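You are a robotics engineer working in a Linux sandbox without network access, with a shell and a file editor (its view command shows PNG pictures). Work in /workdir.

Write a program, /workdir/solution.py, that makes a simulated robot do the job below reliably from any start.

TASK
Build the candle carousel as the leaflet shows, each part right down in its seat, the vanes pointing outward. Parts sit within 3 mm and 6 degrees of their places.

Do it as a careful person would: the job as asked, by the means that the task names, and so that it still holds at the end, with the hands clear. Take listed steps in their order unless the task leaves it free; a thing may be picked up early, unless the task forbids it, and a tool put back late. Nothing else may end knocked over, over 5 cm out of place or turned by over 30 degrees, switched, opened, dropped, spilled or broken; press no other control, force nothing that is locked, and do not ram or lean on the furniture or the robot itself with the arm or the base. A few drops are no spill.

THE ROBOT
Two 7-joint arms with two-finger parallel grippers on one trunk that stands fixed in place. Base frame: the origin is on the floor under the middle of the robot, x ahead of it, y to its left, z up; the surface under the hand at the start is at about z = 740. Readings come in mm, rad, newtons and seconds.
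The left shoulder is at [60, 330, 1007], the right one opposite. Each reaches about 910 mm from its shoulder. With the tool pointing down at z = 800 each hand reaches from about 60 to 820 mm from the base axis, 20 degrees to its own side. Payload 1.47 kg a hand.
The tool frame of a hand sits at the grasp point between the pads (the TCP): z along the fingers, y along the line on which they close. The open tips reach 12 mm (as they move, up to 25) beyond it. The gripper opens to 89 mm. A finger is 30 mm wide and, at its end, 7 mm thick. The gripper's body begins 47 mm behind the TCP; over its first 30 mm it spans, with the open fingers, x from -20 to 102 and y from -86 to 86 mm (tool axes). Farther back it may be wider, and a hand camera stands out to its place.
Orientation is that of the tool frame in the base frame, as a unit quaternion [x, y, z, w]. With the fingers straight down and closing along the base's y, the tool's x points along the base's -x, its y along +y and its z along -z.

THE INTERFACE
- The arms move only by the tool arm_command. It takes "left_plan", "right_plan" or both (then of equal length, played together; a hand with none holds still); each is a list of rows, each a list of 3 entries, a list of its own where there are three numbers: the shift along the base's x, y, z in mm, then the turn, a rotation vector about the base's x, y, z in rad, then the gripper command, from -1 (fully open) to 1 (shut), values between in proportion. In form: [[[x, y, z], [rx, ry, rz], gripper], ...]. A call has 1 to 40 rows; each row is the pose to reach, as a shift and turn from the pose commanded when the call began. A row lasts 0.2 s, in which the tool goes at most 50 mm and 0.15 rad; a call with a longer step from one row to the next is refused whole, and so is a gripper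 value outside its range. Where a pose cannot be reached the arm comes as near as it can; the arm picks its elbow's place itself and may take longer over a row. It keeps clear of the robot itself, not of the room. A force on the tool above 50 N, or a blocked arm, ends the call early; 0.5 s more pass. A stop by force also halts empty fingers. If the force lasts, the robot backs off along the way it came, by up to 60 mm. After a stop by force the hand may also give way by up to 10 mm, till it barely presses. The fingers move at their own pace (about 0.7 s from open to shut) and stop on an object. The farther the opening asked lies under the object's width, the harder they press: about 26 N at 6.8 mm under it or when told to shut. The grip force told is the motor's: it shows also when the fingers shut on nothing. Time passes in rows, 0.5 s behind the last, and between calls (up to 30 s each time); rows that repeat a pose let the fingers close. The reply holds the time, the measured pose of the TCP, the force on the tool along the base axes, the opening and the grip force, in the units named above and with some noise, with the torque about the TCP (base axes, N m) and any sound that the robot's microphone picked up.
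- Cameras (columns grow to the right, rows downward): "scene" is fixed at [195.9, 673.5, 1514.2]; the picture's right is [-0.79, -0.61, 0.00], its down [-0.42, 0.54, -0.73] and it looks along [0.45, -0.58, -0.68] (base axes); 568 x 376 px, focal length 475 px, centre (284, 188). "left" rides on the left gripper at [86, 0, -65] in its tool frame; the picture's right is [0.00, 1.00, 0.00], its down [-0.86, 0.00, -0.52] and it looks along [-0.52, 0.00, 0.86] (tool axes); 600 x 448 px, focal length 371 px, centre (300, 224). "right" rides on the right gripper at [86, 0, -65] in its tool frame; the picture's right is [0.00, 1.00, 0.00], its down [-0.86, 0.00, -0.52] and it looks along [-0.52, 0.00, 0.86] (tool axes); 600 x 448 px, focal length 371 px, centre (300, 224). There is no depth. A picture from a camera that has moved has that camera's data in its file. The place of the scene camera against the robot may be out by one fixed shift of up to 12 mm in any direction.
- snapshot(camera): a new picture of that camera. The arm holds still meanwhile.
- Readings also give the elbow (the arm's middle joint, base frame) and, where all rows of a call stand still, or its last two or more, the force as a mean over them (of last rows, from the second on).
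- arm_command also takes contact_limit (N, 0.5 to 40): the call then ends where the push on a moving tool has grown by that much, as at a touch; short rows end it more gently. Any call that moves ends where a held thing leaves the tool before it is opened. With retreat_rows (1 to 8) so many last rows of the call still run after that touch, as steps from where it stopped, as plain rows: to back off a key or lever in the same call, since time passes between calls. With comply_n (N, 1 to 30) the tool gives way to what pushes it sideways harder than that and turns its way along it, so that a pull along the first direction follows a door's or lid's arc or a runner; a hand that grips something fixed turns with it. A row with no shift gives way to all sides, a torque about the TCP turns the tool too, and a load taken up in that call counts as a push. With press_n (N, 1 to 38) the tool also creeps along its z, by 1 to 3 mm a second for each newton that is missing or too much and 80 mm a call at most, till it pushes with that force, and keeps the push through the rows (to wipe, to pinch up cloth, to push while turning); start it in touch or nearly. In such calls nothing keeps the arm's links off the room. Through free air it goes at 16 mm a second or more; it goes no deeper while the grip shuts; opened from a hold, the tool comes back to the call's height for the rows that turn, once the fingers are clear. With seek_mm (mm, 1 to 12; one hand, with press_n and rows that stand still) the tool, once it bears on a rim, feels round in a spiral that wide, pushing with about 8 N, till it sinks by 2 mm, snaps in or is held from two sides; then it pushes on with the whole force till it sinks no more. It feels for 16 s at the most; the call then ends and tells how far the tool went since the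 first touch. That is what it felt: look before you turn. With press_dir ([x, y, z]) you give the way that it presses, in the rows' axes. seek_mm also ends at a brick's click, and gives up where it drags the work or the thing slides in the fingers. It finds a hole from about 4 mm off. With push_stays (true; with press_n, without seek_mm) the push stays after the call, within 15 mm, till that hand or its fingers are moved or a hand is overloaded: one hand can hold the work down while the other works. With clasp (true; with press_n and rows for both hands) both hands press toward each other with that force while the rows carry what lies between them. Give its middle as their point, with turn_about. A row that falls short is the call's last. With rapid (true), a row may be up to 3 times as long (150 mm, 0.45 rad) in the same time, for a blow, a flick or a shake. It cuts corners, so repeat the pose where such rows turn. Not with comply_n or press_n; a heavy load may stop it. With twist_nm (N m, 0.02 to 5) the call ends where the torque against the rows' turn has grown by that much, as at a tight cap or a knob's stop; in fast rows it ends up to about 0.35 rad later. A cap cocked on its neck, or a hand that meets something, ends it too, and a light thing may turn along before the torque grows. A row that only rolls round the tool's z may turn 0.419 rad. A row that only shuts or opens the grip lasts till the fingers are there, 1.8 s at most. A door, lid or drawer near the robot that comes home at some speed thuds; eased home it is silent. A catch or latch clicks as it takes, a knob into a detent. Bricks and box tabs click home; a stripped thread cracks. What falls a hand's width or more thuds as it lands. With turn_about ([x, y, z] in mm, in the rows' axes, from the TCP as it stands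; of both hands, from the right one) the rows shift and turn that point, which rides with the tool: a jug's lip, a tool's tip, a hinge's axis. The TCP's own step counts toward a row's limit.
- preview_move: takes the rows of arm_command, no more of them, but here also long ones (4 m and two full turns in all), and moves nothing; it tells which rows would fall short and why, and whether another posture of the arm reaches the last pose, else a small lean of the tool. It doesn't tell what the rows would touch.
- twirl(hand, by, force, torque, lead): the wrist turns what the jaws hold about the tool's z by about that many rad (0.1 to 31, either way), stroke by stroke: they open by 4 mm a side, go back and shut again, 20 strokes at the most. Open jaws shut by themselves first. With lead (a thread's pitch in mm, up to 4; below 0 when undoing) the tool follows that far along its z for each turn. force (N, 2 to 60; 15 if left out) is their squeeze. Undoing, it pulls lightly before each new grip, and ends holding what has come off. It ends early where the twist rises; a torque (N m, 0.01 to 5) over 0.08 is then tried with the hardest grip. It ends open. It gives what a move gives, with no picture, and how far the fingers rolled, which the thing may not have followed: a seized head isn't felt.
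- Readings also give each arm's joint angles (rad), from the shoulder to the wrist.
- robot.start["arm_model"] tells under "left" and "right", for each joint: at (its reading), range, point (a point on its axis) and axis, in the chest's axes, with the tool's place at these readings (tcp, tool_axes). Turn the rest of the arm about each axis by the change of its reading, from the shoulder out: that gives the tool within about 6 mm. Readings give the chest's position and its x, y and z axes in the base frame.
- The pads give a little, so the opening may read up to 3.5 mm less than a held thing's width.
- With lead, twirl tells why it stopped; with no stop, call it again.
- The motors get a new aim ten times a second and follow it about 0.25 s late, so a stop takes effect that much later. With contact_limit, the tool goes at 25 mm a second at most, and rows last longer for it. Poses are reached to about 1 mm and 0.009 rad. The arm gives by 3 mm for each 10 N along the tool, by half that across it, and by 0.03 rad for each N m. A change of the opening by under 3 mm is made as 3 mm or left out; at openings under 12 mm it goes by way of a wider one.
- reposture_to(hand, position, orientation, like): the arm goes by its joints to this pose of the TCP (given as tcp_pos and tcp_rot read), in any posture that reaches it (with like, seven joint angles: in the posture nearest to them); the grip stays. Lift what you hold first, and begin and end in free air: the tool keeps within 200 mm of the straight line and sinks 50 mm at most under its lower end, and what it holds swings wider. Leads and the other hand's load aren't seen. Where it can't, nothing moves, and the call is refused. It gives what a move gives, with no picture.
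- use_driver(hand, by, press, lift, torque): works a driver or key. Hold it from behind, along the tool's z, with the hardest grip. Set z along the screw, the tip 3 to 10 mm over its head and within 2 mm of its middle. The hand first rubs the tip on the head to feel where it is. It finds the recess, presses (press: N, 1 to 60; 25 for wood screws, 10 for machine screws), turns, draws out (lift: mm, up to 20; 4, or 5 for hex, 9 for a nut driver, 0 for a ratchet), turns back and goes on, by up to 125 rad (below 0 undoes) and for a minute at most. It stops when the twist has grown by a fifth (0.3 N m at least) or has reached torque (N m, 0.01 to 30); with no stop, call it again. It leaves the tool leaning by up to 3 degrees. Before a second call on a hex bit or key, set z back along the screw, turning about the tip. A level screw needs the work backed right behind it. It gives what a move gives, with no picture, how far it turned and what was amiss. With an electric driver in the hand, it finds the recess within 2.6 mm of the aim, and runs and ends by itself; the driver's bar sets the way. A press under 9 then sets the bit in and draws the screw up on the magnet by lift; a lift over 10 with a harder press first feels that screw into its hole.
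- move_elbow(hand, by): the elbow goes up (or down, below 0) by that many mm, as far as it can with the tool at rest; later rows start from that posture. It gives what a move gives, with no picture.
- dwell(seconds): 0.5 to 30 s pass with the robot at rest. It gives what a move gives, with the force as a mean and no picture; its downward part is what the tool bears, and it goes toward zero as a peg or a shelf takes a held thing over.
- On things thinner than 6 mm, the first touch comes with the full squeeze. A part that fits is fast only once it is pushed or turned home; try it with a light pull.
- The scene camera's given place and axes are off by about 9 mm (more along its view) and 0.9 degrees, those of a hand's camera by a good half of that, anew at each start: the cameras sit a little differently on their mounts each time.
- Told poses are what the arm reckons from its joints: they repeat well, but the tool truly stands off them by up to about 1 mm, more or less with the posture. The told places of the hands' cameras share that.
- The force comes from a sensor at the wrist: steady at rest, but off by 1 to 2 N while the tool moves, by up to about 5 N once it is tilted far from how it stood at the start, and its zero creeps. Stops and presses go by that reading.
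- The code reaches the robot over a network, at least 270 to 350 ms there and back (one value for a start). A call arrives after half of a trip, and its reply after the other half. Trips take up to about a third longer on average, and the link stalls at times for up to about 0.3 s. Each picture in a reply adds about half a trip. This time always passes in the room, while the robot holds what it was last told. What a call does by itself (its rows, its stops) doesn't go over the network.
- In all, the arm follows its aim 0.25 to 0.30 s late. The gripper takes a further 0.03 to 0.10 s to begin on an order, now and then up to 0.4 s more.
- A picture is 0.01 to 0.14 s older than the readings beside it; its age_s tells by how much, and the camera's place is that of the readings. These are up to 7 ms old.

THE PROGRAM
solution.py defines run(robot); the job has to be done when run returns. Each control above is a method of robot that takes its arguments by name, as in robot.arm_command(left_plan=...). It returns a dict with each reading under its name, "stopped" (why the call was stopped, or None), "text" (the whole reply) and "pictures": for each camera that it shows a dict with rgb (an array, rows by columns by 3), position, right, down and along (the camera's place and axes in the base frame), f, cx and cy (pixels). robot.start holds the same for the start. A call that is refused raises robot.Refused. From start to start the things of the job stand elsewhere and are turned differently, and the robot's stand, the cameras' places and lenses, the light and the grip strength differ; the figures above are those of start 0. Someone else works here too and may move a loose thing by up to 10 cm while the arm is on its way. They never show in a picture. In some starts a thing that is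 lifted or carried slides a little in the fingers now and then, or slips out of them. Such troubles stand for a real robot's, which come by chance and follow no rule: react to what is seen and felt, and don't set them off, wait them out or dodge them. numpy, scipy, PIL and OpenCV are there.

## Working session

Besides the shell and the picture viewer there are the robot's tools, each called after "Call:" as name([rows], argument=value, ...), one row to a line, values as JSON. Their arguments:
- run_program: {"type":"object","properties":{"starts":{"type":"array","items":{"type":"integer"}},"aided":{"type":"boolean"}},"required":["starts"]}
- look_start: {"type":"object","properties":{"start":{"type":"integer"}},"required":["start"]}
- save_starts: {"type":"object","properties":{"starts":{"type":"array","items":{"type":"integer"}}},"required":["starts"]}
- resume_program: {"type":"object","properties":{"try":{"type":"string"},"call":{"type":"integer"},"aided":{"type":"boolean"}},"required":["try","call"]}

Start 0 reads:
time: 0.0
left_tcp_pos: [480.2, 126.3, 1036.6]
left_tcp_rot: [0.0, 1.0, 0.0, 0.001]
left_ft_force: [0.0, 0.0, 0.0]
left_moment: [0.0, 0.0, 0.0]
left_opening: 88.8
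left_grip_force: 0.0
left_joint angles: [0.38, -0.044, 0.07, 1.89, 0.003, 1.293, -2.693]
left_elbow: [95.0, 311.8, 1302.1]
right_tcp_pos: [410.0, -214.5, 1078.0]
right_tcp_rot: [0.0, 1.0, 0.0, 0.0]
right_ft_force: [0.0, 0.0, 0.0]
right_moment: [0.0, 0.0, 0.0]
right_opening: 88.8
right_grip_force: 0.1
right_joint angles: [1.374, -0.59, -0.777, 2.072, -0.401, 1.518, -2.431]
right_elbow: [70.1, -466.1, 1270.9]
chest position: [-0.1, -0.0, 1006.9]
chest axes: [[1.0, 0.0, 0.0], [0.0, 1.0, 0.0], [0.0, 0.0, 1.0]]
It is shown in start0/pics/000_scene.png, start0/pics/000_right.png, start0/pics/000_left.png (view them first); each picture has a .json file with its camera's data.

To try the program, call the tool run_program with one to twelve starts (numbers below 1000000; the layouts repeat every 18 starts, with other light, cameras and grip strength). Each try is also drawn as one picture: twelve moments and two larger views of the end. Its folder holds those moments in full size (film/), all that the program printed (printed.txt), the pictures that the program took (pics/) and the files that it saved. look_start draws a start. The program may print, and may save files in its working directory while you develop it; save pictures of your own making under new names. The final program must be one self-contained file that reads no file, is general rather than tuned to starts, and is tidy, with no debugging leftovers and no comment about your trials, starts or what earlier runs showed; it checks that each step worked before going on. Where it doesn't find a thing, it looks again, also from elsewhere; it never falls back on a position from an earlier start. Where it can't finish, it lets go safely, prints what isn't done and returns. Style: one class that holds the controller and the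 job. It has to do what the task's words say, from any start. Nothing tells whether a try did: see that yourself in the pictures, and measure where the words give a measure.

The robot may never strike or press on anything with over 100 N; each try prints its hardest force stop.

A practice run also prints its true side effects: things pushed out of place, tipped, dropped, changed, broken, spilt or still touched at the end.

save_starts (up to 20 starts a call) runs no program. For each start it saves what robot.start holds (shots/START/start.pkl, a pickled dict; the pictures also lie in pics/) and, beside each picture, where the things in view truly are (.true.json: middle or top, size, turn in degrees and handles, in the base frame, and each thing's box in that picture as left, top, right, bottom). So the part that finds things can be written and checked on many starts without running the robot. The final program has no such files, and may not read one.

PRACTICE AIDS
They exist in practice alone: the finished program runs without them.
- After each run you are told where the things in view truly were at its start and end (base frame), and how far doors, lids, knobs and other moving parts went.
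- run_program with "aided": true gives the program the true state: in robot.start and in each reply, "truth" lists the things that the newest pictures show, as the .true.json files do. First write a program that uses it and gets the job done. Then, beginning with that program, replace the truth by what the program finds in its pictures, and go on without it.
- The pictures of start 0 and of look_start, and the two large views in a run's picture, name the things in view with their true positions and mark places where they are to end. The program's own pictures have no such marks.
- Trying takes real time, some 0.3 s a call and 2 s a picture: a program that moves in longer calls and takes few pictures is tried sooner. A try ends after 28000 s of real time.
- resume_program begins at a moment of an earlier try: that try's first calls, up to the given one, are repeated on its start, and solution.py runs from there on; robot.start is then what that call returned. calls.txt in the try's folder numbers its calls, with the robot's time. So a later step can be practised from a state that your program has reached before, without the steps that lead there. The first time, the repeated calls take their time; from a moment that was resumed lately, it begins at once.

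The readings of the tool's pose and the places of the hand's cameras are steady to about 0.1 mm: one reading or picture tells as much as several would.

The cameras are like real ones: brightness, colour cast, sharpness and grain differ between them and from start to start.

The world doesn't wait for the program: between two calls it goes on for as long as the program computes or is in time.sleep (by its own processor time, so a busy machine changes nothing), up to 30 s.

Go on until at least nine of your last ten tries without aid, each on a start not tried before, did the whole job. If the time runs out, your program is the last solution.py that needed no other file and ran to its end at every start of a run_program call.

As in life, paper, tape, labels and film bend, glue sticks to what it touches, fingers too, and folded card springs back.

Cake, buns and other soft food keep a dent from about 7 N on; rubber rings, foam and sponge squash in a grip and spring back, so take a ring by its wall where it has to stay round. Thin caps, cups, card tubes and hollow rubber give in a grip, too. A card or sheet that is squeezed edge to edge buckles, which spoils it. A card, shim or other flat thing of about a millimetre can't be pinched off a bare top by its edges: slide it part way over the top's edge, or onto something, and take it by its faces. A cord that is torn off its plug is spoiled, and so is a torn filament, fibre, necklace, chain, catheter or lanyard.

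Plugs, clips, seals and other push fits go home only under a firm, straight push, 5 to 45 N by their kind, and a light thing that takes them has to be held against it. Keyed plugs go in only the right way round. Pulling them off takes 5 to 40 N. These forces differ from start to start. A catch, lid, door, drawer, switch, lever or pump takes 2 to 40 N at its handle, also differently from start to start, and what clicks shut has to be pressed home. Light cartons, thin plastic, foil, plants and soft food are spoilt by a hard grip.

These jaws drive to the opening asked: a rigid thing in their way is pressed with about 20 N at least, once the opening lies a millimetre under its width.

```bash
cd /workdir; ls -laR . | head -50; cat start0/pics/*.json; nproc; free -g; python3 -c "import numpy, scipy, cv2, PIL, sys; print(numpy.__version__, scipy.__version__, cv2.__version__, PIL.__version__, sys.version)"
```

```text
.:
total 16
drwxr-xr-x  4 agent agent 4096 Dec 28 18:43 .
drwxr-xr-x 22 root  root  4096 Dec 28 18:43 ..
drwxr-xr-x  2 agent agent 4096 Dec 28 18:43 pics
drwxr-xr-x  3 agent agent 4096 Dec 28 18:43 start0

./pics:
total 8
drwxr-xr-x 2 agent agent 4096 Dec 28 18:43 .
drwxr-xr-x 4 agent agent 4096 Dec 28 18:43 ..

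./start0:
total 12
drwxr-xr-x 3 agent agent 4096 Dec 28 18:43 .
drwxr-xr-x 4 agent agent 4096 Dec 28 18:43 ..
drwxr-xr-x 2 agent agent 4096 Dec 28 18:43 pics

./start0/pics:
total 1176
drwxr-xr-x 2 agent agent   4096 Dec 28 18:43 .
drwxr-xr-x 3 agent agent   4096 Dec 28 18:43 ..
-rw-r--r-- 1 agent agent    194 Jan  1  1970 000_left.json
-rw-r--r-- 1 agent agent 405364 Jan  1  1970 000_left.png
-rw-r--r-- 1 agent agent    194 Jan  1  1970 000_right.json
-rw-r--r-- 1 agent agent 400819 Jan  1  1970 000_right.png
-rw-r--r-- 1 agent agent    192 Jan  1  1970 000_scene.json
-rw-r--r-- 1 agent agent 375461 Jan  1  1970 000_scene.png
{"position": [394.6, 126.2, 1100.9], "right": [-0.0008, 1.0, -0.0002], "down": [0.8553, 0.0009, 0.5181], "along": [0.5181, 0.0003, -0.8553], "f": 370.6, "cx": 300.0, "cy": 224.0, "age_s": 0.039}{"position": [323.4, -214.7, 1142.8], "right": [-0.0008, 1.0, 0.0001], "down": [0.8557, 0.0005, 0.5175], "along": [0.5175, 0.0005, -0.8557], "f": 370.6, "cx": 300.0, "cy": 224.0, "age_s": 0.041}{"position": [195.9, 673.5, 1514.2], "right": [-0.7901, -0.613, 0.0], "down": [-0.417, 0.5374, -0.733], "along": [0.4493, -0.5792, -0.6802], "f": 474.8, "cx": 284.0, "cy": 188.0, "age_s": 0.1}2
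               total        used        free      shared  buff/cache   available
Mem:               3           0           3           0           0           3
Swap:              0           0           0
2.3.5 1.16.1 4.12.0 12.3.0 3.13.15 (main, Aug  5 2026, 12:25:43) [GCC 15.3.0]
```

View /workdir/start0/pics/000_scene.png

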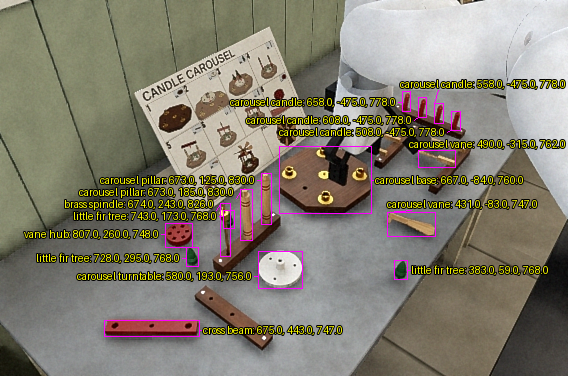

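View /workdir/start0/pics/000_right.png

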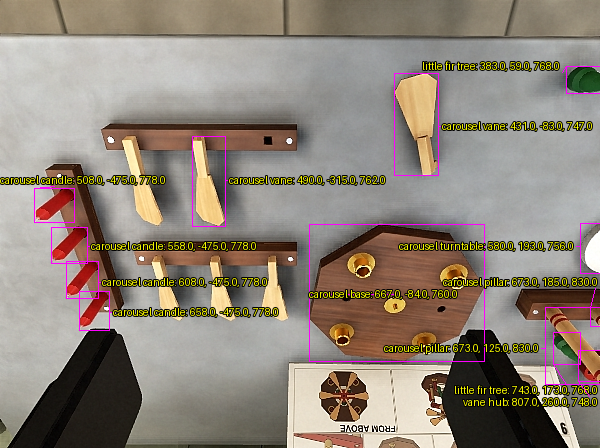

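View /workdir/start0/pics/000_left.png

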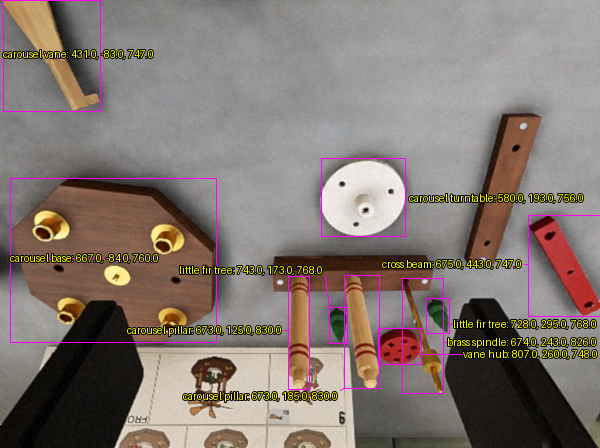

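Call:
save_starts(starts=[0,1,2,3,4,5,6,7,8,9,10,11,12,13,14,15,16,17])

```text
shots/0: start.pkl, pics/000_scene.true.json, pics/000_right.true.json, pics/000_left.true.json
shots/1: start.pkl, pics/000_scene.true.json, pics/000_right.true.json, pics/000_left.true.json
shots/2: start.pkl, pics/000_scene.true.json, pics/000_right.true.json, pics/000_left.true.json
shots/3: start.pkl, pics/000_scene.true.json, pics/000_right.true.json, pics/000_left.true.json
shots/4: start.pkl, pics/000_scene.true.json, pics/000_right.true.json, pics/000_left.true.json
shots/5: start.pkl, pics/000_scene.true.json, pics/000_right.true.json, pics/000_left.true.json
shots/6: start.pkl, pics/000_scene.true.json, pics/000_right.true.json, pics/000_left.true.json
shots/7: start.pkl, pics/000_scene.true.json, pics/000_right.true.json, pics/000_left.true.json
shots/8: start.pkl, pics/000_scene.true.json, pics/000_right.true.json, pics/000_left.true.json
shots/9: start.pkl, pics/000_scene.true.json, pics/000_right.true.json, pics/000_left.true.json
shots/10: start.pkl, pics/000_scene.true.json, pics/000_right.true.json, pics/000_left.true.json
shots/11: start.pkl, pics/000_scene.true.json, pics/000_right.true.json, pics/000_left.true.json
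shots/12: start.pkl, pics/000_scene.true.json, pics/000_right.true.json, pics/000_left.true.json
shots/13: start.pkl, pics/000_scene.true.json, pics/000_right.true.json, pics/000_left.true.json
shots/14: start.pkl, pics/000_scene.true.json, pics/000_right.true.json, pics/000_left.true.json
shots/15: start.pkl, pics/000_scene.true.json, pics/000_right.true.json, pics/000_left.true.json
shots/16: start.pkl, pics/000_scene.true.json, pics/000_right.true.json, pics/000_left.true.json
shots/17: start.pkl, pics/000_scene.true.json, pics/000_right.true.json, pics/000_left.true.json
```

Call:
look_start(start=1)

```text
time: 0.0
left_tcp_pos: [384.0, 78.6, 1110.7]
left_tcp_rot: [-0.001, 1.0, 0.0, 0.0]
left_ft_force: [0.0, 0.0, 0.0]
left_moment: [0.0, 0.0, 0.0]
left_opening: 89.0
left_grip_force: 0.1
left_joint angles: [0.693, -0.222, -0.028, 1.862, -0.007, 1.501, -2.475]
left_elbow: [51.0, 339.9, 1304.0]
right_tcp_pos: [406.1, -222.5, 1033.8]
right_tcp_rot: [0.001, 1.0, 0.0, 0.001]
right_ft_force: [0.0, 0.0, 0.0]
right_moment: [0.0, 0.0, 0.0]
right_opening: 89.0
right_grip_force: 0.0
right_joint angles: [1.361, -0.642, -0.813, 2.213, -0.457, 1.419, -2.409]
right_elbow: [66.9, -481.1, 1262.9]
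chest position: [0.0, -0.2, 1006.8]
chest axes: [[1.0, 0.0, 0.0], [0.0, 1.0, 0.0], [0.0, 0.0, 1.0]]
pictures: runs/002_start1/pics/000_scene.png, runs/002_start1/pics/000_right.png, runs/002_start1/pics/000_left.png
```

```bash
cd /workdir; ls shots/0 shots/0/pics runs/*; cat shots/0/pics/000_scene.true.json; echo; cat shots/0/pics/000_right.true.json; echo; python3 -c "
import pickle
d=pickle.load(open('shots/0/start.pkl','rb'))
for k,v in d.items():
    if k=='pictures':
        for c,p in v.items(): print(c,{a:(b.shape if a=='rgb' else b) for a,b in p.items()})
    else: print(k,':',v)
"
```

```text
runs/002_start1:
pics

shots/0:
pics
start.pkl

shots/0/pics:
000_left.json
000_left.png
000_left.true.json
000_right.json
000_right.png
000_right.true.json
000_scene.json
000_scene.png
000_scene.true.json
{"time_s": 0.0, "things": [{"name": "carousel base", "centre": [667.0, -84.0, 760.0], "size": [216.0, 216.0, 40.0], "yaw": 82.0, "tilt": 0, "foot_top_z": [740.0, 780.0], "box": [279, 146, 371, 213]}, {"name": "carousel turntable", "centre": [580.0, 193.0, 756.0], "size": [87.0, 87.0, 32.0], "yaw": -100.0, "tilt": 0, "foot_top_z": [740.0, 772.0], "box": [258, 251, 302, 288]}, {"name": "little fir tree", "centre": [383.0, 59.0, 768.0], "size": [23.0, 23.0, 56.0], "yaw": -62.0, "tilt": 0, "foot_top_z": [740.0, 796.0], "box": [394, 260, 407, 279]}, {"name": "little fir tree", "centre": [728.0, 295.0, 768.0], "size": [23.0, 23.0, 56.0], "yaw": 70.0, "tilt": 0, "foot_top_z": [740.0, 796.0], "box": [186, 247, 198, 266]}, {"name": "little fir tree", "centre": [743.0, 173.0, 768.0], "size": [23.0, 23.0, 56.0], "yaw": 177.0, "tilt": 0, "foot_top_z": [740.0, 796.0], "box": [223, 210, 234, 228]}, {"name": "carousel pillar", "centre": [673.0, 185.0, 830.0], "size": [18.0, 18.0, 146.0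], "yaw": -90.0, "tilt": 0, "foot_top_z": [757.0, 903.0], "box": [240, 189, 252, 240]}, {"name": "carousel pillar", "centre": [673.0, 125.0, 830.0], "size": [18.0, 18.0, 146.0], "yaw": -90.0, "tilt": 0, "foot_top_z": [757.0, 903.0], "box": [261, 173, 271, 224]}, {"name": "cross beam", "centre": [675.0, 443.0, 747.0], "size": [164.0, 24.0, 14.0], "yaw": -141.0, "tilt": 0, "foot_top_z": [740.0, 754.0], "box": [104, 320, 199, 336]}, {"name": "brass spindle", "centre": [674.0, 243.0, 826.0], "size": [16.0, 16.0, 164.0], "yaw": -90.0, "tilt": 1, "foot_top_z": [744.0, 908.0], "box": [220, 203, 230, 256]}, {"name": "carousel candle", "centre": [508.0, -475.0, 778.0], "size": [14.0, 14.0, 68.0], "yaw": -90.0, "tilt": 0, "foot_top_z": [744.0, 812.0], "box": [451, 111, 460, 130]}, {"name": "carousel candle", "centre": [558.0, -475.0, 778.0], "size": [14.0, 14.0, 68.0], "yaw": -90.0, "tilt": 0, "foot_top_z": [744.0, 812.0], "box": [434, 103, 443, 123]}, {"name": "carousel candle", "centre": [608.0, -475.0, 778.0], "size": [14.0, 14.0, 68.0], "yaw": -90.0, "tilt": 0, "foot_top_z": [744.0, 812.0], "box": [418, 97, 426, 117]}, {"name": "carousel candle", "centre": [658.0, -475.0, 778.0], "size": [14.0, 14.0, 68.0], "yaw": -90.0, "tilt": 0, "foot_top_z": [744.0, 812.0], "box": [402, 91, 410, 111]}, {"name": "vane hub", "centre": [807.0, 260.0, 748.0], "size": [54.0, 54.0, 16.0], "yaw": -130.0, "tilt": 0, "foot_top_z": [740.0, 756.0], "box": [165, 223, 192, 247]}, {"name": "carousel vane", "centre": [431.0, -83.0, 747.0], "size": [103.0, 38.0, 30.0], "yaw": -163.0, "tilt": 39, "foot_top_z": [717.0, 777.0], "box": [387, 212, 435, 236]}, {"name": "carousel vane", "centre": [490.0, -315.0, 762.0], "size": [103.0, 38.0, 30.0], "yaw": 0.0, "tilt": 4, "foot_top_z": [744.0, 781.0], "box": [418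, 150, 455, 167]}]}
{"time_s": 0.0, "things": [{"name": "carousel base", "centre": [667.0, -84.0, 760.0], "size": [216.0, 216.0, 40.0], "yaw": 82.0, "tilt": 0, "foot_top_z": [740.0, 780.0], "box": [309, 224, 484, 361]}, {"name": "carousel turntable", "centre": [580.0, 193.0, 756.0], "size": [87.0, 87.0, 32.0], "yaw": -100.0, "tilt": 0, "foot_top_z": [740.0, 772.0], "box": [580, 223, 600, 273]}, {"name": "little fir tree", "centre": [383.0, 59.0, 768.0], "size": [23.0, 23.0, 56.0], "yaw": -62.0, "tilt": 0, "foot_top_z": [740.0, 796.0], "box": [566, 66, 600, 93]}, {"name": "little fir tree", "centre": [728.0, 295.0, 768.0], "size": [23.0, 23.0, 56.0], "yaw": 70.0, "tilt": 0, "foot_top_z": [740.0, 796.0]}, {"name": "little fir tree", "centre": [743.0, 173.0, 768.0], "size": [23.0, 23.0, 56.0], "yaw": 177.0, "tilt": 0, "foot_top_z": [740.0, 796.0], "box": [553, 332, 580, 364]}, {"name": "carousel pillar", "centre": [673.0, 185.0, 830.0], "size": [18.0, 18.0, 146.0], "yaw": -90.0, "tilt": 0, "foot_top_z": [757.0, 903.0], "box": [590, 307, 600, 326]}, {"name": "carousel pillar", "centre": [673.0, 125.0, 830.0], "size": [18.0, 18.0, 146.0], "yaw": -90.0, "tilt": 0, "foot_top_z": [757.0, 903.0], "box": [545, 307, 600, 384]}, {"name": "cross beam", "centre": [675.0, 443.0, 747.0], "size": [164.0, 24.0, 14.0], "yaw": -141.0, "tilt": 0, "foot_top_z": [740.0, 754.0]}, {"name": "brass spindle", "centre": [674.0, 243.0, 826.0], "size": [16.0, 16.0, 164.0], "yaw": -90.0, "tilt": 1, "foot_top_z": [744.0, 908.0]}, {"name": "carousel candle", "centre": [508.0, -475.0, 778.0], "size": [14.0, 14.0, 68.0], "yaw": -90.0, "tilt": 0, "foot_top_z": [744.0, 812.0], "box": [34, 188, 74, 222]}, {"name": "carousel candle", "centre": [558.0, -475.0, 778.0], "size": [14.0, 14.0, 68.0], "yaw": -90.0, "tilt":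 0, "foot_top_z": [744.0, 812.0], "box": [51, 227, 87, 263]}, {"name": "carousel candle", "centre": [608.0, -475.0, 778.0], "size": [14.0, 14.0, 68.0], "yaw": -90.0, "tilt": 0, "foot_top_z": [744.0, 812.0], "box": [66, 261, 98, 298]}, {"name": "carousel candle", "centre": [658.0, -475.0, 778.0], "size": [14.0, 14.0, 68.0], "yaw": -90.0, "tilt": 0, "foot_top_z": [744.0, 812.0], "box": [79, 291, 109, 330]}, {"name": "vane hub", "centre": [807.0, 260.0, 748.0], "size": [54.0, 54.0, 16.0], "yaw": -130.0, "tilt": 0, "foot_top_z": [740.0, 756.0], "box": [578, 350, 600, 381]}, {"name": "carousel vane", "centre": [431.0, -83.0, 747.0], "size": [103.0, 38.0, 30.0], "yaw": -163.0, "tilt": 39, "foot_top_z": [717.0, 777.0], "box": [394, 73, 438, 175]}, {"name": "carousel vane", "centre": [490.0, -315.0, 762.0], "size": [103.0, 38.0, 30.0], "yaw": 0.0, "tilt": 4, "foot_top_z": [744.0, 781.0], "box": [192, 136, 225, 226]}]}
stopped : None
text : time: 0.0
left_tcp_pos: [480.2, 126.3, 1036.6]
left_tcp_rot: [0.0, 1.0, 0.0, 0.001]
left_ft_force: [0.0, 0.0, 0.0]
left_moment: [0.0, 0.0, 0.0]
left_opening: 88.8
left_grip_force: 0.0
left_joint angles: [0.38, -0.044, 0.07, 1.89, 0.003, 1.293, -2.693]
left_elbow: [95.0, 311.8, 1302.1]
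right_tcp_pos: [410.0, -214.5, 1078.0]
right_tcp_rot: [0.0, 1.0, 0.0, 0.0]
right_ft_force: [0.0, 0.0, 0.0]
right_moment: [0.0, 0.0, 0.0]
right_opening: 88.8
right_grip_force: 0.1
right_joint angles: [1.374, -0.59, -0.777, 2.072, -0.401, 1.518, -2.431]
right_elbow: [70.1, -466.1, 1270.9]
chest position: [-0.1, -0.0, 1006.9]
chest axes: [[1.0, 0.0, 0.0], [0.0, 1.0, 0.0], [0.0, 0.0, 1.0]]
time : 0.0
left_tcp_pos : [480.2, 126.3, 1036.6]
left_tcp_rot : [0.0, 1.0, 0.0, 0.001]
left_ft_force : [0.0, 0.0, 0.0]
left_moment : [0.0, 0.0, 0.0]
left_opening : 88.8
left_grip_force : 0.0
left_joint angles : [0.38, -0.044, 0.07, 1.89, 0.003, 1.293, -2.693]
left_elbow : [95.0, 311.8, 1302.1]
right_tcp_pos : [410.0, -214.5, 1078.0]
right_tcp_rot : [0.0, 1.0, 0.0, 0.0]
right_ft_force : [0.0, 0.0, 0.0]
right_moment : [0.0, 0.0, 0.0]
right_opening : 88.8
right_grip_force : 0.1
right_joint angles : [1.374, -0.59, -0.777, 2.072, -0.401, 1.518, -2.431]
right_elbow : [70.1, -466.1, 1270.9]
chest position : [-0.1, -0.0, 1006.9]
chest axes : [[1.0, 0.0, 0.0], [0.0, 1.0, 0.0], [0.0, 0.0, 1.0]]
scene {'position': array([ 195.9,  673.5, 1514.2]), 'right': array([-0.7901, -0.613 ,  0.    ]), 'down': array([-0.417 ,  0.5374, -0.733 ]), 'along': array([ 0.4493, -0.5792, -0.6802]), 'f': 474.8, 'cx': 284.0, 'cy': 188.0, 'age_s': 0.1, 'rgb': (376, 568, 3)}
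right {'position': array([ 323.4, -214.7, 1142.8]), 'right': array([-8.e-04,  1.e+00,  1.e-04]), 'down': array([8.557e-01, 5.000e-04, 5.175e-01]), 'along': array([ 5.175e-01,  5.000e-04, -8.557e-01]), 'f': 370.6, 'cx': 300.0, 'cy': 224.0, 'age_s': 0.041, 'rgb': (448, 600, 3)}
left {'position': array([ 394.6,  126.2, 1100.9]), 'right': array([-8.e-04,  1.e+00, -2.e-04]), 'down': array([0.8553, 0.0009, 0.5181]), 'along': array([ 5.181e-01,  3.000e-04, -8.553e-01]), 'f': 370.6, 'cx': 300.0, 'cy': 224.0, 'age_s': 0.039, 'rgb': (448, 600, 3)}
arm_model : {'left': {'at': [0.38066, -0.04363, 0.06946, 1.89002, 0.00332, 1.29381, -2.69252], 'range': [[-3.05433, 3.05433], [-2.02458, 2.05949], [-3.05433, 3.05433], [-0.05236, 3.15905], [-3.05433, 3.05433], [-1.65806, 3.10669], [-3.05433, 3.05433]], 'point': [[60.0, 330.0, 0.0], [60.0, 330.0, 0.0], [48.1, 334.7, 292.7], [95.4, 311.9, 295.0], [411.1, 159.4, 276.3], [411.1, 159.4, 276.3], [479.7, 126.4, 179.4]], 'axis': [[0.0, 0.0, -1.0], [0.3715, 0.9285, 0.0], [0.0405, -0.0162, -0.999], [0.435, 0.9004, 0.003], [-0.8668, 0.4178, 0.2722], [0.4342, 0.9008, -0.0002], [-0.0011, 0.0007, 1.0]], 'slides': [False, False, False, False, False, False, False], 'tcp': [479.9, 126.3, 29.6], 'tool_axes': [[-1.0, 0.0, -0.0011], [0.0, 1.0, -0.0007], [0.0011, -0.0007, -1.0]]}, 'right': {'at': [1.3734, -0.58957, -0.77737, 2.07258, -0.4016, 1.51826, -2.43142], 'range': [[-3.05433, 3.05433], [-2.02458, 2.05949], [-3.05433, 3.05433], [-0.05236, 3.15905], [-3.05433, 3.05433], [-1.65806, 3.10669], [-3.05433, 3.05433]], 'point': [[60.0, -330.0, 0.0], [60.0, -330.0, 0.0], [28.0, -489.7, 243.5], [70.3, -466.5, 264.3], [352.2, -264.0, 317.7], [352.2, -264.0, 317.7], [409.9, -214.5, 220.7]], 'axis': [[0.0, 0.0, 1.0], [-0.9806, 0.1961, 0.0], [-0.1091, -0.5452, 0.8312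], [-0.5846, 0.7115, 0.39], [0.7573, 0.6509, -0.0523], [-0.6518, 0.7584, -0.0005], [0.0005, -0.0003, -1.0]], 'slides': [False, False, False, False, False, False, False], 'tcp': [410.0, -214.6, 70.9], 'tool_axes': [[-1.0, 0.0001, -0.0005], [0.0001, 1.0, -0.0003], [0.0005, -0.0003, -1.0]]}}
```

View /workdir/runs/002_start1/pics/000_scene.png

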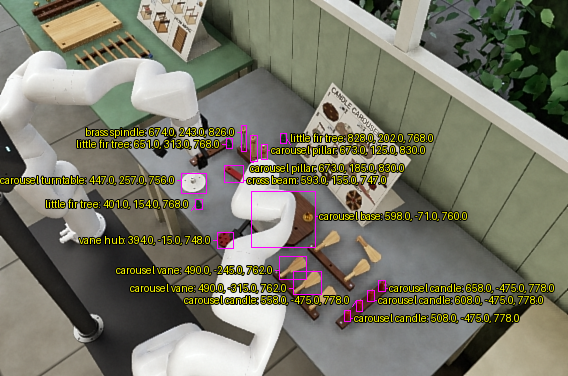

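```bash
cd /workdir; mkdir -p tmp; cat > tmp/mont.py <<'E'
import pickle, numpy as np, cv2
from PIL import Image
for g in range(6):
    rows=[]
    for s in range(g*3,g*3+3):
        d=pickle.load(open(f'shots/{s}/start.pkl','rb'))
        ims=[]
        for c in ('scene','right','left'):
            im=d['pictures'][c]['rgb']
            im=cv2.resize(im,(600,448)).copy()
            cv2.putText(im,f'{s} {c}',(5,20),0,0.7,(255,255,0),2)
            ims.append(im)
        rows.append(np.hstack(ims))
    Image.fromarray(np.vstack(rows)).save(f'tmp/m{g}.png')
E
python3 tmp/mont.py
python3 - <<'E'
import json,pickle
for s in range(18):
    T={}
    for c in ('scene','right','left'):
        for t in json.load(open(f'/workdir/shots/{s}/pics/000_{c}.true.json'))['things']:
            T[(t['name'],tuple(t['centre']))]=t
    d=pickle.load(open(f'/workdir/shots/{s}/start.pkl','rb'))
    print('==',s,d['left_tcp_pos'],d['right_tcp_pos'],d['chest position'],d['pictures']['scene']['position'],[ (d['pictures'][c]['f'],d['pictures'][c]['rgb'].shape) for c in d['pictures']])
    for k in sorted(T):
        t=T[k]; print('   ',t['name'],t['centre'],t['yaw'],t['tilt'], t['size'] if s==0 else '', {a:b for a,b in t.items() if a not in('name','centre','yaw','tilt','size','box','foot_top_z')} or '')
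E
```

```text
== 0 [480.2, 126.3, 1036.6] [410.0, -214.5, 1078.0] [-0.1, -0.0, 1006.9] [ 195.9  673.5 1514.2] [(474.8, (376, 568, 3)), (370.6, (448, 600, 3)), (370.6, (448, 600, 3))]
    brass spindle [674.0, 243.0, 826.0] -90.0 1 [16.0, 16.0, 164.0] 
    carousel base [667.0, -84.0, 760.0] 82.0 0 [216.0, 216.0, 40.0] 
    carousel candle [508.0, -475.0, 778.0] -90.0 0 [14.0, 14.0, 68.0] 
    carousel candle [558.0, -475.0, 778.0] -90.0 0 [14.0, 14.0, 68.0] 
    carousel candle [608.0, -475.0, 778.0] -90.0 0 [14.0, 14.0, 68.0] 
    carousel candle [658.0, -475.0, 778.0] -90.0 0 [14.0, 14.0, 68.0] 
    carousel pillar [673.0, 125.0, 830.0] -90.0 0 [18.0, 18.0, 146.0] 
    carousel pillar [673.0, 185.0, 830.0] -90.0 0 [18.0, 18.0, 146.0] 
    carousel turntable [580.0, 193.0, 756.0] -100.0 0 [87.0, 87.0, 32.0] 
    carousel vane [431.0, -83.0, 747.0] -163.0 39 [103.0, 38.0, 30.0] 
    carousel vane [490.0, -315.0, 762.0] 0.0 4 [103.0, 38.0, 30.0] 
    cross beam [675.0, 443.0, 747.0] -141.0 0 [164.0, 24.0, 14.0] 
    little fir tree [383.0, 59.0, 768.0] -62.0 0 [23.0, 23.0, 56.0] 
    little fir tree [728.0, 295.0, 768.0] 70.0 0 [23.0, 23.0, 56.0] 
    little fir tree [743.0, 173.0, 768.0] 177.0 0 [23.0, 23.0, 56.0] 
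    vane hub [807.0, 260.0, 748.0] -130.0 0 [54.0, 54.0, 16.0] 
== 1 [384.0, 78.6, 1110.7] [406.1, -222.5, 1033.8] [0.0, -0.2, 1006.8] [ -45.8 -814.3 2227.9] [(516.5, (376, 568, 3)), (370.6, (448, 600, 3)), (370.6, (448, 600, 3))]
    brass spindle [674.0, 243.0, 826.0] -90.0 1  
    carousel base [598.0, -71.0, 760.0] -90.0 0  
    carousel candle [508.0, -475.0, 778.0] -90.0 0  
    carousel candle [558.0, -475.0, 778.0] -90.0 0  
    carousel candle [608.0, -475.0, 778.0] -90.0 0  
    carousel candle [658.0, -475.0, 778.0] -90.0 0  
    carousel pillar [673.0, 125.0, 830.0] -90.0 0  
    carousel pillar [673.0, 185.0, 830.0] -90.0 0  
    carousel turntable [447.0, 257.0, 756.0] 155.0 0  
    carousel vane [490.0, -315.0, 762.0] 0.0 4  
    carousel vane [490.0, -245.0, 762.0] 0.0 4  
    cross beam [593.0, 155.0, 747.0] -80.0 0  
    little fir tree [401.0, 154.0, 768.0] -148.0 0  
    little fir tree [651.0, 313.0, 768.0] -98.0 0  
    little fir tree [828.0, 202.0, 768.0] -164.0 0  
    vane hub [394.0, -15.0, 748.0] 128.0 0  
== 2 [422.8, 188.2, 1014.6] [425.6, -181.9, 1010.1] [-0.0, 0.1, 1007.0] [  31.7  731.5 1369.7] [(483.3, (376, 568, 3)), (370.6, (448, 600, 3)), (370.6, (448, 600, 3))]
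    brass spindle [624.0, 343.0, 826.0] -90.0 1  
    carousel base [479.0, 16.0, 760.0] -87.0 0  
    carousel candle [458.0, -375.0, 778.0] -90.0 0  
    carousel candle [508.0, -375.0, 778.0] -90.0 0  
    carousel candle [558.0, -375.0, 778.0] -90.0 0  
    carousel candle [608.0, -375.0, 778.0] -90.0 0  
    carousel pillar [623.0, 225.0, 830.0] -90.0 0  
    carousel pillar [623.0, 285.0, 830.0] -90.0 0  
    carousel turntable [384.0, 263.0, 756.0] 11.0 0  
    carousel vane [440.0, -215.0, 762.0] 0.0 4  
    carousel vane [440.0, -145.0, 762.0] 0.0 4  
    cross beam [654.0, 82.0, 747.0] -105.0 0  
    little fir tree [473.0, 257.0, 768.0] -79.0 0  
    little fir tree [487.0, 304.0, 768.0] -55.0 0  
    little fir tree [571.0, 507.0, 768.0] 107.0 0  
    vane hub [698.0, 330.0, 748.0] 98.0 0  
== 3 [445.3, 126.6, 1050.2] [409.5, -215.6, 1086.9] [0.1, 0.0, 1007.2] [ 256.9 -961.3 1745.8] [(516.5, (376, 568, 3)), (370.6, (448, 600, 3)), (370.6, (448, 600, 3))]
    brass spindle [724.0, 293.0, 826.0] -90.0 1  
    carousel base [614.0, -33.0, 760.0] -82.0 0  
    carousel candle [558.0, -425.0, 778.0] -90.0 0  
    carousel candle [608.0, -425.0, 778.0] -90.0 0  
    carousel candle [658.0, -425.0, 778.0] -90.0 0  
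    carousel candle [708.0, -425.0, 778.0] -90.0 0  
    carousel pillar [723.0, 175.0, 830.0] -90.0 0  
    carousel pillar [723.0, 235.0, 830.0] -90.0 0  
    carousel turntable [559.0, 201.0, 756.0] 144.0 0  
    carousel vane [442.0, -182.0, 747.0] -93.0 39  
    carousel vane [562.0, -199.0, 747.0] -3.0 31  
    cross beam [577.0, 314.0, 747.0] -172.0 0  
    little fir tree [442.0, 316.0, 768.0] 1.0 0  
    little fir tree [766.0, 126.0, 768.0] 125.0 0  
    little fir tree [868.0, 346.0, 768.0] 6.0 0  
    vane hub [811.0, 248.0, 748.0] -166.0 0  
== 4 [432.5, 326.5, 1052.1] [387.0, -62.5, 1090.1] [0.1, 0.2, 1006.9] [ -18.4 1118.6 1609.7] [(516.5, (376, 568, 3)), (370.6, (448, 600, 3)), (370.6, (448, 600, 3))]
    brass spindle [624.0, 393.0, 826.0] -90.0 1  
    carousel base [566.0, 64.0, 760.0] -88.0 0  
    carousel candle [458.0, -325.0, 778.0] -90.0 0  
    carousel candle [508.0, -325.0, 778.0] -90.0 0  
    carousel candle [558.0, -325.0, 778.0] -90.0 0  
    carousel candle [608.0, -325.0, 778.0] -90.0 0  
    carousel pillar [623.0, 275.0, 830.0] -90.0 0  
    carousel pillar [623.0, 335.0, 830.0] -90.0 0  
    carousel turntable [459.0, 294.0, 756.0] -114.0 0  
    carousel vane [335.0, -126.0, 747.0] -81.0 39  
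    carousel vane [440.0, -165.0, 762.0] 0.0 4  
    cross beam [563.0, 348.0, 747.0] -100.0 0  
    little fir tree [461.0, 554.0, 768.0] -87.0 0  
    little fir tree [540.0, 509.0, 768.0] -61.0 0  
    little fir tree [719.0, 223.0, 768.0] -38.0 0  
    vane hub [348.0, 358.0, 748.0] -8.0 0  
== 5 [420.9, 192.6, 1035.3] [341.0, -615.4, 1109.0] [0.0, -0.1, 1007.1] [ 337.4 -661.2 1769.3] [(381.8, (376, 568, 3)), (370.6, (448, 600, 3)), (370.6, (448, 600, 3))]
    brass spindle [724.0, 293.0, 826.0] -90.0 1  
    carousel base [556.0, 6.0, 760.0] 95.0 0  
    carousel candle [558.0, -425.0, 778.0] -90.0 0  
    carousel candle [608.0, -425.0, 778.0] -90.0 0  
    carousel candle [658.0, -425.0, 778.0] -90.0 0  
    carousel candle [708.0, -425.0, 778.0] -90.0 0  
    carousel pillar [723.0, 175.0, 830.0] -90.0 0  
    carousel pillar [723.0, 235.0, 830.0] -90.0 0  
    carousel turntable [536.0, 262.0, 756.0] -74.0 0  
    carousel vane [540.0, -265.0, 762.0] 0.0 4  
    carousel vane [540.0, -195.0, 762.0] 0.0 4  
    cross beam [652.0, 230.0, 747.0] 110.0 0  
    little fir tree [433.0, 231.0, 768.0] 33.0 0  
    little fir tree [536.0, 497.0, 768.0] 112.0 0  
    little fir tree [795.0, 308.0, 768.0] -90.0 0  
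    vane hub [774.0, 77.0, 748.0] -111.0 0  
== 6 [426.2, 182.3, 1041.2] [331.3, -624.4, 1099.1] [-0.0, 0.0, 1007.0] [-181.2 1670.4 2149.8] [(516.5, (376, 568, 3)), (370.6, (448, 600, 3)), (370.6, (448, 600, 3))]
    brass spindle [724.0, 293.0, 826.0] -90.0 1  
    carousel base [569.0, 4.0, 760.0] -19.0 0  
    carousel candle [558.0, -425.0, 778.0] -90.0 0  
    carousel candle [608.0, -425.0, 778.0] -90.0 0  
    carousel candle [658.0, -425.0, 778.0] -90.0 0  
    carousel candle [708.0, -425.0, 778.0] -90.0 0  
    carousel pillar [723.0, 175.0, 830.0] -90.0 0  
    carousel pillar [723.0, 235.0, 830.0] -90.0 0  
    carousel turntable [594.0, 277.0, 756.0] 175.0 0  
    carousel vane [540.0, -265.0, 762.0] 0.0 4  
    carousel vane [540.0, -195.0, 762.0] 0.0 4  
    cross beam [784.0, 72.0, 747.0] 99.0 0  
    little fir tree [507.0, 184.0, 768.0] 92.0 0  
    little fir tree [566.0, 411.0, 768.0] -76.0 0  
    little fir tree [588.0, 189.0, 768.0] -15.0 0  
    vane hub [481.0, 313.0, 748.0] 38.0 0  
== 7 [437.8, 150.1, 1043.6] [367.8, -134.4, 1099.5] [0.1, 0.1, 1007.0] [ 124.6 -626.3 1913.1] [(495.5, (376, 568, 3)), (370.6, (448, 600, 3)), (370.6, (448, 600, 3))]
    brass spindle [674.0, 343.0, 826.0] -90.0 1  
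    carousel base [632.0, 35.0, 760.0] -158.0 0  
    carousel candle [508.0, -375.0, 778.0] -90.0 0  
    carousel candle [558.0, -375.0, 778.0] -90.0 0  
    carousel candle [608.0, -375.0, 778.0] -90.0 0  
    carousel candle [658.0, -375.0, 778.0] -90.0 0  
    carousel pillar [673.0, 225.0, 830.0] -90.0 0  
    carousel pillar [673.0, 285.0, 830.0] -90.0 0  
    carousel turntable [816.0, 420.0, 756.0] -19.0 0  
    carousel vane [490.0, -285.0, 762.0] 0.0 4  
    carousel vane [490.0, -215.0, 762.0] 0.0 4  
    carousel vane [490.0, -145.0, 762.0] 0.0 4  
    cross beam [549.0, 271.0, 747.0] -13.0 0  
    little fir tree [579.0, 356.0, 768.0] -18.0 0  
    little fir tree [725.0, 228.0, 768.0] -106.0 0  
    vane hub [394.0, 194.0, 748.0] 98.0 0  
== 8 [423.1, 187.7, 1018.5] [439.8, -143.2, 1023.4] [0.0, -0.1, 1007.0] [-436.5 1658.3 2065.6] [(516.5, (376, 568, 3)), (370.6, (448, 600, 3)), (370.6, (448, 600, 3))]
    brass spindle [674.0, 393.0, 826.0] -90.0 1  
    carousel base [552.0, 100.0, 760.0] 93.0 0  
    carousel candle [508.0, -325.0, 778.0] -90.0 0  
    carousel candle [558.0, -325.0, 778.0] -90.0 0  
    carousel candle [608.0, -325.0, 778.0] -90.0 0  
    carousel candle [658.0, -325.0, 778.0] -90.0 0  
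    carousel pillar [673.0, 275.0, 830.0] -90.0 0  
    carousel pillar [673.0, 335.0, 830.0] -90.0 0  
    carousel turntable [479.0, 361.0, 756.0] -6.0 0  
    carousel vane [490.0, -165.0, 762.0] 0.0 4  
    carousel vane [490.0, -95.0, 762.0] 0.0 4  
    cross beam [557.0, 363.0, 747.0] -88.0 0  
    little fir tree [533.0, 551.0, 768.0] 41.0 0  
    little fir tree [739.0, 234.0, 768.0] 68.0 0  
    little fir tree [742.0, 344.0, 768.0] 118.0 0  
    vane hub [461.0, 262.0, 748.0] -99.0 0  
== 9 [430.1, 170.7, 1006.4] [407.6, -218.5, 1024.8] [0.0, 0.1, 1007.1] [ 173.7  780.9 1503. ] [(515.4, (376, 568, 3)), (370.6, (448, 600, 3)), (370.6, (448, 600, 3))]
    brass spindle [574.0, 293.0, 826.0] -90.0 1  
    carousel base [450.0, -7.0, 760.0] 83.0 0  
    carousel candle [408.0, -425.0, 778.0] -90.0 0  
    carousel candle [458.0, -425.0, 778.0] -90.0 0  
    carousel candle [508.0, -425.0, 778.0] -90.0 0  
    carousel candle [558.0, -425.0, 778.0] -90.0 0  
    carousel pillar [573.0, 175.0, 830.0] -90.0 0  
    carousel pillar [573.0, 235.0, 830.0] -90.0 0  
    carousel turntable [655.0, 125.0, 756.0] 5.0 0  
    carousel vane [390.0, -265.0, 762.0] 0.0 4  
    carousel vane [390.0, -195.0, 762.0] 0.0 4  
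    cross beam [593.0, 454.0, 747.0] -28.0 0  
    little fir tree [374.0, 281.0, 768.0] -28.0 0  
    little fir tree [479.0, 189.0, 768.0] -31.0 0  
    little fir tree [480.0, 234.0, 768.0] -15.0 0  
    vane hub [335.0, 360.0, 748.0] -173.0 0  
== 10 [373.1, 119.3, 1071.7] [448.2, -237.2, 1008.4] [0.1, 0.1, 1007.0] [ 339.2 -751.8 1997.5] [(482.0, (376, 568, 3)), (370.6, (448, 600, 3)), (370.6, (448, 600, 3))]
    brass spindle [724.0, 243.0, 826.0] -90.0 1  
    carousel base [655.0, -35.0, 760.0] -87.0 0  
    carousel candle [558.0, -475.0, 778.0] -90.0 0  
    carousel candle [608.0, -475.0, 778.0] -90.0 0  
    carousel candle [658.0, -475.0, 778.0] -90.0 0  
    carousel candle [708.0, -475.0, 778.0] -90.0 0  
    carousel pillar [723.0, 125.0, 830.0] -90.0 0  
    carousel pillar [723.0, 185.0, 830.0] -90.0 0  
    carousel turntable [450.0, -38.0, 756.0] 90.0 0  
    carousel vane [435.0, -335.0, 747.0] 79.0 39  
    carousel vane [559.0, -226.0, 747.0] 66.0 39  
    cross beam [626.0, 195.0, 747.0] -87.0 0  
    little fir tree [433.0, 117.0, 768.0] -39.0 0  
    little fir tree [522.0, 232.0, 768.0] 22.0 0  
    little fir tree [853.0, 271.0, 768.0] -157.0 0  
    vane hub [754.0, 429.0, 748.0] 175.0 0  
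== 11 [436.0, 155.6, 1023.2] [424.5, -185.2, 1050.9] [0.0, 0.0, 1007.0] [-206.4  939.1 2156.1] [(516.5, (376, 568, 3)), (370.6, (448, 600, 3)), (370.6, (448, 600, 3))]
    brass spindle [624.0, 343.0, 826.0] -90.0 1  
    carousel base [507.0, 27.0, 760.0] 176.0 0  
    carousel candle [458.0, -375.0, 778.0] -90.0 0  
    carousel candle [508.0, -375.0, 778.0] -90.0 0  
    carousel candle [558.0, -375.0, 778.0] -90.0 0  
    carousel candle [608.0, -375.0, 778.0] -90.0 0  
    carousel pillar [623.0, 225.0, 830.0] -90.0 0  
    carousel pillar [623.0, 285.0, 830.0] -90.0 0  
    carousel turntable [452.0, 249.0, 756.0] -87.0 0  
    carousel vane [440.0, -215.0, 762.0] 0.0 4  
    carousel vane [440.0, -145.0, 762.0] 0.0 4  
    cross beam [533.0, 268.0, 747.0] -93.0 0  
    little fir tree [340.0, 234.0, 768.0] 144.0 0  
    little fir tree [455.0, 521.0, 768.0] 0.0 0  
    little fir tree [674.0, 132.0, 768.0] -172.0 0  
    vane hub [388.0, 392.0, 748.0] -72.0 0  
== 12 [415.2, 292.4, 1031.2] [435.1, -157.2, 1023.4] [0.0, -0.1, 1007.0] [-238.3 -878.9 2180. ] [(516.5, (376, 568, 3)), (370.6, (448, 600, 3)), (370.6, (448, 600, 3))]
    brass spindle [624.0, 393.0, 826.0] -90.0 1  
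    carousel base [508.0, 80.0, 760.0] -80.0 0  
    carousel candle [458.0, -325.0, 778.0] -90.0 0  
    carousel candle [508.0, -325.0, 778.0] -90.0 0  
    carousel candle [558.0, -325.0, 778.0] -90.0 0  
    carousel candle [608.0, -325.0, 778.0] -90.0 0  
    carousel pillar [623.0, 275.0, 830.0] -90.0 0  
    carousel pillar [623.0, 335.0, 830.0] -90.0 0  
    carousel turntable [417.0, 278.0, 756.0] 17.0 0  
    carousel vane [440.0, -165.0, 762.0] 0.0 4  
    carousel vane [440.0, -95.0, 762.0] 0.0 4  
    cross beam [547.0, 334.0, 747.0] -90.0 0  
    little fir tree [352.0, 370.0, 768.0] 45.0 0  
    little fir tree [721.0, 577.0, 768.0] 122.0 0  
    little fir tree [770.0, 347.0, 768.0] -10.0 0  
    vane hub [381.0, 438.0, 748.0] 158.0 0  
== 13 [428.7, 174.2, 1067.8] [410.0, -214.5, 1093.2] [0.1, 0.1, 1007.0] [  114.1 -1392.6  1794.8] [(516.5, (376, 568, 3)), (370.6, (448, 600, 3)), (370.6, (448, 600, 3))]
    brass spindle [674.0, 293.0, 826.0] -90.0 1  
    carousel base [660.0, -35.0, 760.0] -84.0 0  
    carousel candle [508.0, -425.0, 778.0] -90.0 0  
    carousel candle [558.0, -425.0, 778.0] -90.0 0  
    carousel candle [608.0, -425.0, 778.0] -90.0 0  
    carousel candle [658.0, -425.0, 778.0] -90.0 0  
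    carousel pillar [673.0, 175.0, 830.0] -90.0 0  
    carousel pillar [673.0, 235.0, 830.0] -90.0 0  
    carousel turntable [503.0, 203.0, 756.0] -50.0 0  
    carousel vane [444.0, -145.0, 747.0] 27.0 31  
    carousel vane [490.0, -265.0, 762.0] 0.0 4  
    cross beam [804.0, 328.0, 747.0] 115.0 0  
    little fir tree [488.0, 470.0, 768.0] -134.0 0  
    little fir tree [615.0, 127.0, 768.0] -9.0 0  
    little fir tree [724.0, 136.0, 768.0] -63.0 0  
    vane hub [574.0, 510.0, 748.0] 9.0 0  
== 14 [404.0, 225.6, 1050.9] [385.5, -70.9, 1082.6] [0.1, 0.0, 1007.1] [ 238.9 -862.3 1693. ] [(494.5, (376, 568, 3)), (370.6, (448, 600, 3)), (370.6, (448, 600, 3))]
    brass spindle [624.0, 393.0, 826.0] -90.0 1  
    carousel base [460.0, 72.0, 760.0] -16.0 0  
    carousel candle [458.0, -325.0, 778.0] -90.0 0  
    carousel candle [508.0, -325.0, 778.0] -90.0 0  
    carousel candle [558.0, -325.0, 778.0] -90.0 0  
    carousel candle [608.0, -325.0, 778.0] -90.0 0  
    carousel pillar [623.0, 275.0, 830.0] -90.0 0  
    carousel pillar [623.0, 335.0, 830.0] -90.0 0  
    carousel turntable [387.0, 273.0, 756.0] -171.0 0  
    carousel vane [440.0, -165.0, 762.0] 0.0 4  
    carousel vane [440.0, -95.0, 762.0] 0.0 4  
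    cross beam [537.0, 334.0, 747.0] -86.0 0  
    little fir tree [362.0, 396.0, 768.0] 160.0 0  
    little fir tree [519.0, 560.0, 768.0] -87.0 0  
    little fir tree [696.0, 227.0, 768.0] -148.0 0  
    vane hub [732.0, 414.0, 748.0] 74.0 0  
== 15 [433.4, 161.6, 1012.9] [425.7, -181.9, 1073.5] [0.1, -0.1, 1007.0] [ 109.5  603.1 1380.8] [(499.8, (376, 568, 3)), (370.6, (448, 600, 3)), (370.6, (448, 600, 3))]
    brass spindle [674.0, 293.0, 826.0] -90.0 1  
    carousel base [627.0, -8.0, 760.0] 30.0 0  
    carousel candle [508.0, -425.0, 778.0] -90.0 0  
    carousel candle [558.0, -425.0, 778.0] -90.0 0  
    carousel candle [608.0, -425.0, 778.0] -90.0 0  
    carousel candle [658.0, -425.0, 778.0] -90.0 0  
    carousel pillar [673.0, 175.0, 830.0] -90.0 0  
    carousel pillar [673.0, 235.0, 830.0] -90.0 0  
    carousel turntable [468.0, 286.0, 756.0] 158.0 0  
    carousel vane [392.0, -201.0, 747.0] -86.0 39  
    carousel vane [490.0, -265.0, 762.0] 0.0 4  
    cross beam [594.0, 246.0, 747.0] -85.0 0  
    little fir tree [446.0, 174.0, 768.0] 20.0 0  
    little fir tree [704.0, 409.0, 768.0] 45.0 0  
    little fir tree [790.0, 197.0, 768.0] 162.0 0  
    vane hub [420.0, 66.0, 748.0] -129.0 0  
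== 16 [460.3, 242.9, 1050.9] [425.9, -182.0, 1066.5] [0.0, -0.0, 1007.3] [ 249.4 -902.8 1647.1] [(506.4, (376, 568, 3)), (370.6, (448, 600, 3)), (370.6, (448, 600, 3))]
    brass spindle [724.0, 343.0, 826.0] -90.0 1  
    carousel base [658.0, 17.0, 760.0] -94.0 0  
    carousel candle [558.0, -375.0, 778.0] -90.0 0  
    carousel candle [608.0, -375.0, 778.0] -90.0 0  
    carousel candle [658.0, -375.0, 778.0] -90.0 0  
    carousel candle [708.0, -375.0, 778.0] -90.0 0  
    carousel pillar [723.0, 225.0, 830.0] -90.0 0  
    carousel pillar [723.0, 285.0, 830.0] -90.0 0  
    carousel turntable [541.0, 267.0, 756.0] 173.0 0  
    carousel vane [455.0, -51.0, 747.0] 108.0 39  
    carousel vane [542.0, -193.0, 747.0] 61.0 39  
    cross beam [640.0, 295.0, 747.0] -91.0 0  
    little fir tree [574.0, 167.0, 768.0] 109.0 0  
    little fir tree [672.0, 168.0, 768.0] -93.0 0  
    little fir tree [812.0, 286.0, 768.0] 130.0 0  
    vane hub [491.0, 374.0, 748.0] 146.0 0  
== 17 [378.2, 100.6, 1108.2] [343.6, -188.6, 1113.5] [0.1, 0.0, 1006.9] [ 161.7 -688.7 1452. ] [(341.8, (376, 568, 3)), (370.6, (448, 600, 3)), (370.6, (448, 600, 3))]
    brass spindle [624.0, 293.0, 826.0] -90.0 1  
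    carousel base [533.0, -20.0, 760.0] -90.0 0  
    carousel candle [458.0, -425.0, 778.0] -90.0 0  
    carousel candle [508.0, -425.0, 778.0] -90.0 0  
    carousel candle [558.0, -425.0, 778.0] -90.0 0  
    carousel candle [608.0, -425.0, 778.0] -90.0 0  
    carousel pillar [623.0, 175.0, 830.0] -90.0 0  
    carousel pillar [623.0, 235.0, 830.0] -90.0 0  
    carousel turntable [459.0, 189.0, 756.0] -75.0 0  
    carousel vane [351.0, -69.0, 747.0] 115.0 39  
    carousel vane [464.0, -274.0, 747.0] 1.0 31  
    cross beam [553.0, 462.0, 747.0] -7.0 0  
    little fir tree [373.0, 437.0, 768.0] -48.0 0  
    little fir tree [478.0, 335.0, 768.0] -10.0 0  
    little fir tree [570.0, 152.0, 768.0] -126.0 0  
    vane hub [670.0, 151.0, 748.0] 52.0 0  
```

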